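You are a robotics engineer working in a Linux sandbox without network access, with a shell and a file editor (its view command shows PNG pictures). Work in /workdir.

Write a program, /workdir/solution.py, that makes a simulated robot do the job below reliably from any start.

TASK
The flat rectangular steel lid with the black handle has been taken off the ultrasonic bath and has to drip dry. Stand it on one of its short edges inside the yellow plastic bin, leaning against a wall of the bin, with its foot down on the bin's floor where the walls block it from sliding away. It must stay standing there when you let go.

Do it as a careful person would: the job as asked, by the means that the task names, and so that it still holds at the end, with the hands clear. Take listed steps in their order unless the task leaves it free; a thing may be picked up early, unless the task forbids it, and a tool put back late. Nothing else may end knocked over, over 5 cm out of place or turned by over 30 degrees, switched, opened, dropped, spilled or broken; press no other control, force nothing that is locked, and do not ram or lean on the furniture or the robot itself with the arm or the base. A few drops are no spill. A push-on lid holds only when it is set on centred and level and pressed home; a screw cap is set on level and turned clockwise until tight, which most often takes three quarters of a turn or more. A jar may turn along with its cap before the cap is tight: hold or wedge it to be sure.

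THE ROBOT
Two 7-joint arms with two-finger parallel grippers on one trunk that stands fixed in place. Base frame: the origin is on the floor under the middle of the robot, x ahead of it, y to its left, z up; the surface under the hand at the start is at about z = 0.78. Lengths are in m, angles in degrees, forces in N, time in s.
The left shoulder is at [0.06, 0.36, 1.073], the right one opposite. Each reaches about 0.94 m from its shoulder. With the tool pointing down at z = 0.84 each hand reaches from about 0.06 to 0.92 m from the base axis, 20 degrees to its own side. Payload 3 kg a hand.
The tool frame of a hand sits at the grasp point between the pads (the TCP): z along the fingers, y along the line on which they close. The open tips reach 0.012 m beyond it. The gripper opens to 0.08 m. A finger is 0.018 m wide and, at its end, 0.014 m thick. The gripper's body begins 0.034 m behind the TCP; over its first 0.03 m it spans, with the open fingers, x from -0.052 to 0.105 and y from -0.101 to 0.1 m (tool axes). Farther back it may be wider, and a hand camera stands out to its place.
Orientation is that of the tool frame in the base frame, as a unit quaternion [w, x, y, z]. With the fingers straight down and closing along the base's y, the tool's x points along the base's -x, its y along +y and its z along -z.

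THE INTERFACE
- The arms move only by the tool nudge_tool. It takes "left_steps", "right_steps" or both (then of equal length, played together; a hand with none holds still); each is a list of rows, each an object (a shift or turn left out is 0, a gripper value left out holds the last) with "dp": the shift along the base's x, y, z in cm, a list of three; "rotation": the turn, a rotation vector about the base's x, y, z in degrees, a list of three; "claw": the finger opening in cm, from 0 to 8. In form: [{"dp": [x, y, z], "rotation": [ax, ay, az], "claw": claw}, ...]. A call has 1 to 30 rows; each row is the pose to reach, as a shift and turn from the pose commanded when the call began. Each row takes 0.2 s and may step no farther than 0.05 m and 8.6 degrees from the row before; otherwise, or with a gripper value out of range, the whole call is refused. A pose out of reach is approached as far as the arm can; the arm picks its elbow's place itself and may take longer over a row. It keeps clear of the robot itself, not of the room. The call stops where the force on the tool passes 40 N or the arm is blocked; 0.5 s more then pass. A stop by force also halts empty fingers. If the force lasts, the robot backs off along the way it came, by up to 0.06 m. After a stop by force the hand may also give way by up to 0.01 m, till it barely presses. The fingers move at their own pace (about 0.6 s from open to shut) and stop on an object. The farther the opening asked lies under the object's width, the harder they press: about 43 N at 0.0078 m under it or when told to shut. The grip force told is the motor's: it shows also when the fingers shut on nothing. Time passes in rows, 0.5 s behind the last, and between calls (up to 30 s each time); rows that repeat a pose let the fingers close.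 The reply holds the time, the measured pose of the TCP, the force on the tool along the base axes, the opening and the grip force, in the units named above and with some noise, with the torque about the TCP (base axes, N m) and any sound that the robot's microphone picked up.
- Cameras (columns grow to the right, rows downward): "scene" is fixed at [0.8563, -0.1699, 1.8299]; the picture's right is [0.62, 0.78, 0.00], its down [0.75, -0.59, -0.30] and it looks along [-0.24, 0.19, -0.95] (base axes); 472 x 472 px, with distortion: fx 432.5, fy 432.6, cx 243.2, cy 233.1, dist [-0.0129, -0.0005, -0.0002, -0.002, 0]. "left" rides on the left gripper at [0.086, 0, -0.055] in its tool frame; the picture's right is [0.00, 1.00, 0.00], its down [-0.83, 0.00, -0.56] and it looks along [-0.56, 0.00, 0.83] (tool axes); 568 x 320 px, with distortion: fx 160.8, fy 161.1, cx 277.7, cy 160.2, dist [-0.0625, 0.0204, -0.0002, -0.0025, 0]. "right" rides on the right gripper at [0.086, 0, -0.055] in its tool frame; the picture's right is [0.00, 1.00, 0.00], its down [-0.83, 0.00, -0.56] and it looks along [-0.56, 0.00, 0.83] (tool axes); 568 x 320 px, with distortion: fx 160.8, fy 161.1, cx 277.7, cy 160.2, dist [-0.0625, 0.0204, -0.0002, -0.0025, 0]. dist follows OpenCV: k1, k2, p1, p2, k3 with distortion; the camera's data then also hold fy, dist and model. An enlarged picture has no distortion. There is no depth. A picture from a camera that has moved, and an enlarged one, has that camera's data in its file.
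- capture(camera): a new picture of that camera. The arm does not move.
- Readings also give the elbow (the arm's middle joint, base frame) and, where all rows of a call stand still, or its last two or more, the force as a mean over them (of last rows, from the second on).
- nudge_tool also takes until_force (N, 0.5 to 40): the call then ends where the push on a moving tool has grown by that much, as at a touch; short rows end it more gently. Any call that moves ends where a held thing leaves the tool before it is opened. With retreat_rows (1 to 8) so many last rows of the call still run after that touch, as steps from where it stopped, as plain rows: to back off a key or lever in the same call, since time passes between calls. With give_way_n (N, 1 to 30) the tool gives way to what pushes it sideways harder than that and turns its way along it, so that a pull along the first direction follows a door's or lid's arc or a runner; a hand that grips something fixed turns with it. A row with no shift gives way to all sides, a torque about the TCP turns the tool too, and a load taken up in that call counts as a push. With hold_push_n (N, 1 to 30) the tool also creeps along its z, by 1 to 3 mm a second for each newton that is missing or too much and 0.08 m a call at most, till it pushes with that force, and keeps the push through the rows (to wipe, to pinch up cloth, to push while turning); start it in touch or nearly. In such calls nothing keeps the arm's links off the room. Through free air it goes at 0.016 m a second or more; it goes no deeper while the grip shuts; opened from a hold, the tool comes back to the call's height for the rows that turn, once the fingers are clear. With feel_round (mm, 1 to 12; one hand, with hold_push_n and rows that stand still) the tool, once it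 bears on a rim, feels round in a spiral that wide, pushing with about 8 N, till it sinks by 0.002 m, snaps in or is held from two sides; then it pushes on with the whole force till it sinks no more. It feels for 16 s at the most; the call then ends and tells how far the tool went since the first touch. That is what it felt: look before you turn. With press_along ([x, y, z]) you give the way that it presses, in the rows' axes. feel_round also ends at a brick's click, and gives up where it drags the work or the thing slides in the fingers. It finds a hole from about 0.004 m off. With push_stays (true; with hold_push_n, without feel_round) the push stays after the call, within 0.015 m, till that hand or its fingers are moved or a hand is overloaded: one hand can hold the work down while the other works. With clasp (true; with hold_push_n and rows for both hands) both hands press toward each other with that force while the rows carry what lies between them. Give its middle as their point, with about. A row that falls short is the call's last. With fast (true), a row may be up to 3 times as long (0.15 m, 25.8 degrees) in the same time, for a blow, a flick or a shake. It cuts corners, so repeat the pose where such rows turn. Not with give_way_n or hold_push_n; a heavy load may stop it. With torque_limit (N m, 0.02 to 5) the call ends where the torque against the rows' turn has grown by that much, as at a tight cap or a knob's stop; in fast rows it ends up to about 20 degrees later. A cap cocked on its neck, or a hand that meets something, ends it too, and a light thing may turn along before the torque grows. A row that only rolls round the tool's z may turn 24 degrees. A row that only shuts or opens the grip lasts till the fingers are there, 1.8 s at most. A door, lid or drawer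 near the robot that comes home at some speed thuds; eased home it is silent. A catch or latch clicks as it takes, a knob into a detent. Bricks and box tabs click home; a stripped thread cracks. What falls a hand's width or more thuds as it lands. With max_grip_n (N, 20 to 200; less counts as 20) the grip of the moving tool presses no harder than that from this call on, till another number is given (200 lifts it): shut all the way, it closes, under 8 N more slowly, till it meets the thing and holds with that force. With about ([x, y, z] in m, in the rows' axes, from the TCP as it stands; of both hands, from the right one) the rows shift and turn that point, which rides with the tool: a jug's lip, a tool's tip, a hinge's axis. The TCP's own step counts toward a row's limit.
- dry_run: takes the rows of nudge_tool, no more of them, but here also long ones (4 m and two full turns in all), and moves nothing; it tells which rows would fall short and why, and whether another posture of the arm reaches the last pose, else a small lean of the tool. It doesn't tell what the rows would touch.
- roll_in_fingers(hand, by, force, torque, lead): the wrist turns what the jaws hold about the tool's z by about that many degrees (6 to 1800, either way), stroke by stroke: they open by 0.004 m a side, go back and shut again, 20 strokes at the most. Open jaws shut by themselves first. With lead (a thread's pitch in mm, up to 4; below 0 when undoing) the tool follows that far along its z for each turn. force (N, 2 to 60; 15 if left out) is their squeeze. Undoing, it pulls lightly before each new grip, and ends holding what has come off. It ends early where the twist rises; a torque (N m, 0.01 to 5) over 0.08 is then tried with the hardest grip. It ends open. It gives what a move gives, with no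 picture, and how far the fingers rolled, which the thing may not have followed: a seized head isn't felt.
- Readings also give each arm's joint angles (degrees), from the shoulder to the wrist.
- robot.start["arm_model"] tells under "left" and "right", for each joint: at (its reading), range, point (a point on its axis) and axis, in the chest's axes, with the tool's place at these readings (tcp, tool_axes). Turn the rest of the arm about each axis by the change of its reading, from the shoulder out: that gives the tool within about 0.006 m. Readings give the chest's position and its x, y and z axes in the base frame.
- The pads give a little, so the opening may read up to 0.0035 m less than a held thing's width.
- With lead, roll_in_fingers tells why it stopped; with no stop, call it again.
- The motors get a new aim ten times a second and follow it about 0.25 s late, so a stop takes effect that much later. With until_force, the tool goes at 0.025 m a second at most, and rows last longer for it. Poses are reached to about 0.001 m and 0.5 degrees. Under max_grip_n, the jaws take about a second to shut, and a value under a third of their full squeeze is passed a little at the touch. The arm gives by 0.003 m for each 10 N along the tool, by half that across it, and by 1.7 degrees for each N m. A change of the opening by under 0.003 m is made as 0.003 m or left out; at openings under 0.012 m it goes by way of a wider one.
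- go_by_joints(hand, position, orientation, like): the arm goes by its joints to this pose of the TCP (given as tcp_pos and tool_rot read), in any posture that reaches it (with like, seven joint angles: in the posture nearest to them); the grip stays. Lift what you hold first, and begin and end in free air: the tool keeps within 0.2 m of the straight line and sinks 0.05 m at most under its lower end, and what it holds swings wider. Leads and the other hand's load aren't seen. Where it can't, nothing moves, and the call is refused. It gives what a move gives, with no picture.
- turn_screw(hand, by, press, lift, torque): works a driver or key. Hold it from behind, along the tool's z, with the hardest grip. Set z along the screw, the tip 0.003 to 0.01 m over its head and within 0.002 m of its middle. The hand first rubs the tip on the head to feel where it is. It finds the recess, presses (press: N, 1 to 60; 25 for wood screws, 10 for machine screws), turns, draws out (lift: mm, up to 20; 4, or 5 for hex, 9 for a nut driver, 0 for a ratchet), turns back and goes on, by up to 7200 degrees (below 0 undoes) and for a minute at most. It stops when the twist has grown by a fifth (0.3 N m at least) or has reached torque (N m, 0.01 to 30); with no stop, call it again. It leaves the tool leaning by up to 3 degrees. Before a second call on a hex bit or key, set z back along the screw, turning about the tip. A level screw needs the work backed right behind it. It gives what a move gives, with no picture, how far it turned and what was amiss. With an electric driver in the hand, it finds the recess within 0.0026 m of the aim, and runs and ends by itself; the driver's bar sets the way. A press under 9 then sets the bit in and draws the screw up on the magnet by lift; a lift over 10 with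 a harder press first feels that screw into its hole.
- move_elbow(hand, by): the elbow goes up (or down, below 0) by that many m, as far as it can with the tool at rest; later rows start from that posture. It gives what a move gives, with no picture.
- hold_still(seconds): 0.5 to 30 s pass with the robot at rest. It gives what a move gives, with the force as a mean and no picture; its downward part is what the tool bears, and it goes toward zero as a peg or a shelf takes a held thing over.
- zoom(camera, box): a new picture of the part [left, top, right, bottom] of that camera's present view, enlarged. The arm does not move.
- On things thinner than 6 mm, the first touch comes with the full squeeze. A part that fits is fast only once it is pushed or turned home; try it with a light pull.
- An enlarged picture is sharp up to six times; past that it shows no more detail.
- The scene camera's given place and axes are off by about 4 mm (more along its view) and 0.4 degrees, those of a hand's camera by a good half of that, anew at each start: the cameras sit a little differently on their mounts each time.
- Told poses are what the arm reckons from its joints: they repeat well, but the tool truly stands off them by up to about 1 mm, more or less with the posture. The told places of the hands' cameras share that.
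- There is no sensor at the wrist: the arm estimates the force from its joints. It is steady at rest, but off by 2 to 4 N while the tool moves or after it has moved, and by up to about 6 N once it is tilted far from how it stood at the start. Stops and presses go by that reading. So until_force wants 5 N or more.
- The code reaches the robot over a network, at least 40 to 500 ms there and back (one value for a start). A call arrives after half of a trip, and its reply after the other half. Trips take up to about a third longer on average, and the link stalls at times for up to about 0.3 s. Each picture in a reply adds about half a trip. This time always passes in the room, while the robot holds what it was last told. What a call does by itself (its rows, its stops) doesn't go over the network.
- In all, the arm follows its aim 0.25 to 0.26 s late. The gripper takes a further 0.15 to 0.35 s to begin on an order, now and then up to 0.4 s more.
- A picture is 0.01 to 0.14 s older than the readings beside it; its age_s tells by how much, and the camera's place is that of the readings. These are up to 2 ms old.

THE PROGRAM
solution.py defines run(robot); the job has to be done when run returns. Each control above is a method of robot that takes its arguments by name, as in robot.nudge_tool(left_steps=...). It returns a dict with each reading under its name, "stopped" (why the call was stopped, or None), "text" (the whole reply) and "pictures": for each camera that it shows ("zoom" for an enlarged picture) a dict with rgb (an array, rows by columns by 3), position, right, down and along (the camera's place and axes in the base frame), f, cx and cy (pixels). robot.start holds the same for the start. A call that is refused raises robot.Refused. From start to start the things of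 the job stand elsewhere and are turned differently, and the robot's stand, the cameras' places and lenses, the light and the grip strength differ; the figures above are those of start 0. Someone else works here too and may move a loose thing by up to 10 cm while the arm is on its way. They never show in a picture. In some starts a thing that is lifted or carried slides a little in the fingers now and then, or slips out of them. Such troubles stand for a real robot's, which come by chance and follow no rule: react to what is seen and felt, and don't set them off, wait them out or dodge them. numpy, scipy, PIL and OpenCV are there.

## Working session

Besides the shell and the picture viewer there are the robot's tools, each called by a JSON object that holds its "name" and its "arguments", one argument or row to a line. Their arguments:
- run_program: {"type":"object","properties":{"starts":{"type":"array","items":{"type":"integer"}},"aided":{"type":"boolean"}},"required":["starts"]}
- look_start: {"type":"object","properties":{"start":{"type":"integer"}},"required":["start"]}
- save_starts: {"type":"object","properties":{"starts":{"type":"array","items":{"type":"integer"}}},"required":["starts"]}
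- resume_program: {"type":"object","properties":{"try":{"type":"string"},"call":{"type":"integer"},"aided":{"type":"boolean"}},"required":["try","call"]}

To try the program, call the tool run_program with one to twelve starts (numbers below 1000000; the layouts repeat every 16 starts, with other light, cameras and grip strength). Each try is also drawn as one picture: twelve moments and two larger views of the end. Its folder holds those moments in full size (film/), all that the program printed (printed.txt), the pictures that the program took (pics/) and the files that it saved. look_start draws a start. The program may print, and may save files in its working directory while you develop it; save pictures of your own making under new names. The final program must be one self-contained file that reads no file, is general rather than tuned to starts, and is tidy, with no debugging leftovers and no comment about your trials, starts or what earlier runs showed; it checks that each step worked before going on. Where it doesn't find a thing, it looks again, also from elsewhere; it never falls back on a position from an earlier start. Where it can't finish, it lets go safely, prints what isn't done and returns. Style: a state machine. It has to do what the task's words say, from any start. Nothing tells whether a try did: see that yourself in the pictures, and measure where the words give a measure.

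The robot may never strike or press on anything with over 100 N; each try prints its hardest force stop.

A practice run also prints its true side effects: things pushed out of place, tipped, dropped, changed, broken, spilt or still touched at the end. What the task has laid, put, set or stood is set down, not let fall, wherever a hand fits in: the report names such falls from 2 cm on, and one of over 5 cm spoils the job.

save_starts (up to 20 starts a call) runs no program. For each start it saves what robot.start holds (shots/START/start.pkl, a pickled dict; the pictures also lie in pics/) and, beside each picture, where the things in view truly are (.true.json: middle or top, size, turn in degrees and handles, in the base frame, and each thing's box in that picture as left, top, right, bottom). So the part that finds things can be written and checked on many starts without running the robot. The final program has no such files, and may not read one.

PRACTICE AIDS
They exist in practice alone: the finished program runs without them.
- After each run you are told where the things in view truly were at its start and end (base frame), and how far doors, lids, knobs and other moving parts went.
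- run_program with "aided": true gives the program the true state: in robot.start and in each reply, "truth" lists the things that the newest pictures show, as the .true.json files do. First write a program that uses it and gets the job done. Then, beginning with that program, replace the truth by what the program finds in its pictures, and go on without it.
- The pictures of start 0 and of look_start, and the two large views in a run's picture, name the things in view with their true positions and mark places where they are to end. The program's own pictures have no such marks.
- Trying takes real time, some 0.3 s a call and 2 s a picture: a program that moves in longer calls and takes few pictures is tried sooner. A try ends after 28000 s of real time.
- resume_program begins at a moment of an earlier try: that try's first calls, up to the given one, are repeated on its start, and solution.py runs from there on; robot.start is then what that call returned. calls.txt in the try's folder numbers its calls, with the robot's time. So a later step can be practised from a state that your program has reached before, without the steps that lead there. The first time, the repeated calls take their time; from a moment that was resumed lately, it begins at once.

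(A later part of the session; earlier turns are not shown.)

View /workdir/runs/062_start2167/film.png

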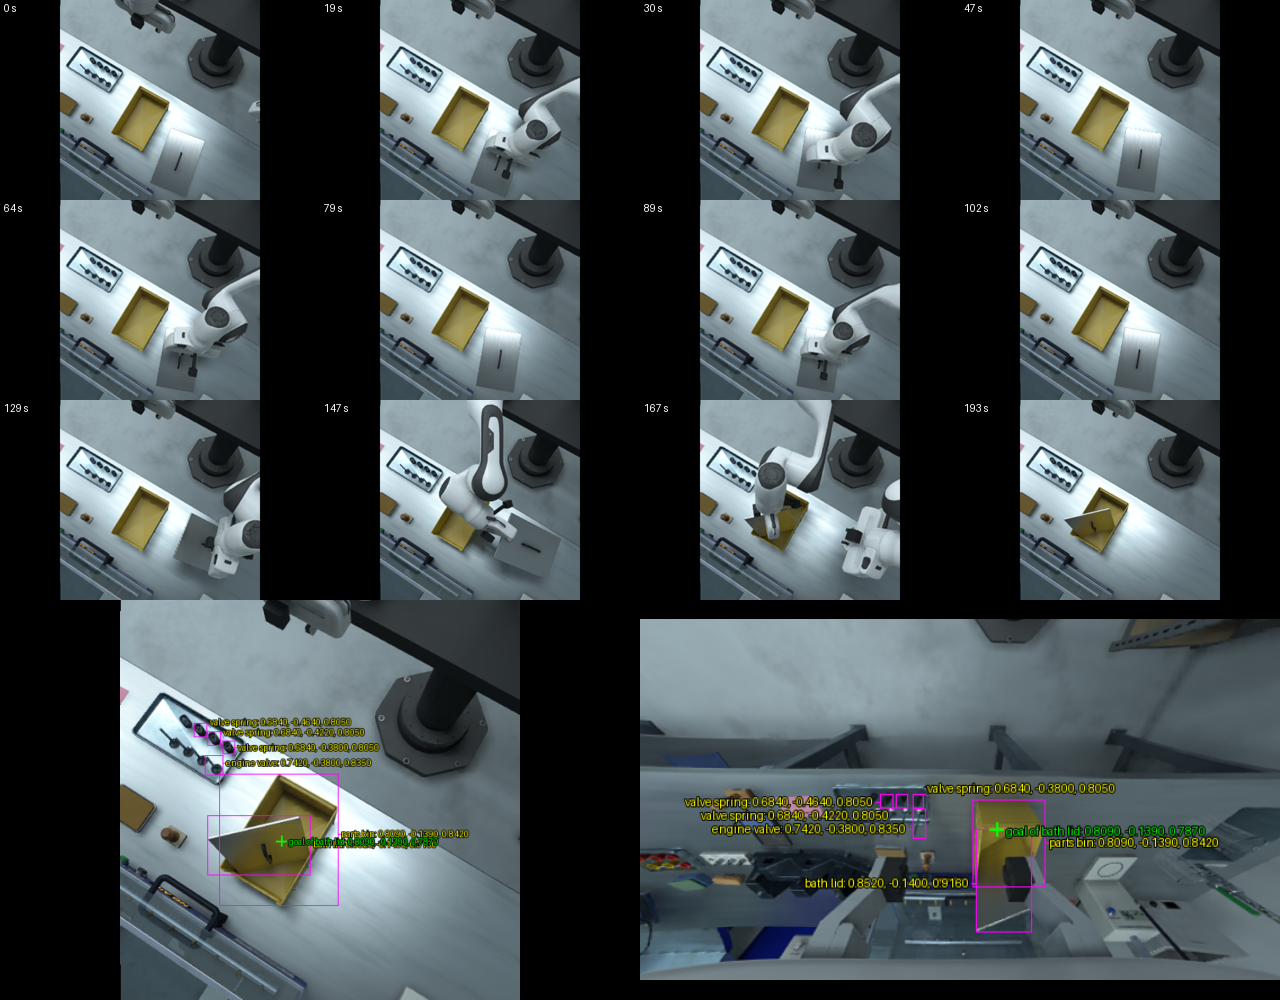

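```bash
cd /workdir && cmp solution.py dev/solution_v9.py && echo same; for d in runs/061_* runs/062_*; do echo "$d: slips $(grep -c 'left the tool' $d/printed.txt) moved $(grep -c 'no longer where' $d/printed.txt) setbacks $(grep -c 'Setback' $d/printed.txt) | $(tail -1 $d/printed.txt)"; done
```

```text
same
runs/061_start2148: slips 0 moved 0 setbacks 0 | Done: the lid leans in the bin, 11 degrees from upright.
runs/061_start2149: slips 0 moved 0 setbacks 0 | Done: the lid leans in the bin, 11 degrees from upright.
runs/061_start2150: slips 0 moved 0 setbacks 0 | Done: the lid leans in the bin, 11 degrees from upright.
runs/061_start2151: slips 0 moved 1 setbacks 1 | Done: the lid leans in the bin, 10 degrees from upright.
runs/061_start2152: slips 0 moved 0 setbacks 0 | Done: the lid leans in the bin, 10 degrees from upright.
runs/061_start2153: slips 0 moved 0 setbacks 0 | Done: the lid leans in the bin, 10 degrees from upright.
runs/061_start2154: slips 0 moved 0 setbacks 0 | Done: the lid leans in the bin, 11 degrees from upright.
runs/061_start2155: slips 4 moved 1 setbacks 5 | Done: the lid leans in the bin, 12 degrees from upright.
runs/061_start2156: slips 0 moved 0 setbacks 0 | Done: the lid leans in the bin, 11 degrees from upright.
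runs/061_start2157: slips 2 moved 0 setbacks 2 | Done: the lid leans in the bin, 12 degrees from upright.
runs/061_start2158: slips 0 moved 0 setbacks 0 | Done: the lid leans in the bin, 12 degrees from upright.
runs/061_start2159: slips 1 moved 0 setbacks 1 | Done: the lid leans in the bin, 11 degrees from upright.
runs/062_start2160: slips 0 moved 0 setbacks 0 | Done: the lid leans in the bin, 12 degrees from upright.
runs/062_start2161: slips 0 moved 1 setbacks 1 | Done: the lid leans in the bin, 11 degrees from upright.
runs/062_start2162: slips 0 moved 0 setbacks 0 | Done: the lid leans in the bin, 11 degrees from upright.
runs/062_start2163: slips 0 moved 0 setbacks 0 | Done: the lid leans in the bin, 12 degrees from upright.
runs/062_start2164: slips 1 moved 1 setbacks 2 | Done: the lid leans in the bin, 12 degrees from upright.
runs/062_start2165: slips 1 moved 0 setbacks 1 | Done: the lid leans in the bin, 11 degrees from upright.
runs/062_start2166: slips 0 moved 1 setbacks 1 | Done: the lid leans in the bin, 11 degrees from upright.
runs/062_start2167: slips 3 moved 0 setbacks 3 | Done: the lid leans in the bin, 11 degrees from upright.
runs/062_start2168: slips 0 moved 0 setbacks 0 | Done: the lid leans in the bin, 12 degrees from upright.
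runs/062_start2169: slips 0 moved 0 setbacks 0 | Done: the lid leans in the bin, 11 degrees from upright.
runs/062_start2170: slips 0 moved 0 setbacks 0 | Done: the lid leans in the bin, 11 degrees from upright.
runs/062_start2171: slips 0 moved 0 setbacks 0 | Done: the lid leans in the bin, 11 degrees from upright.
```

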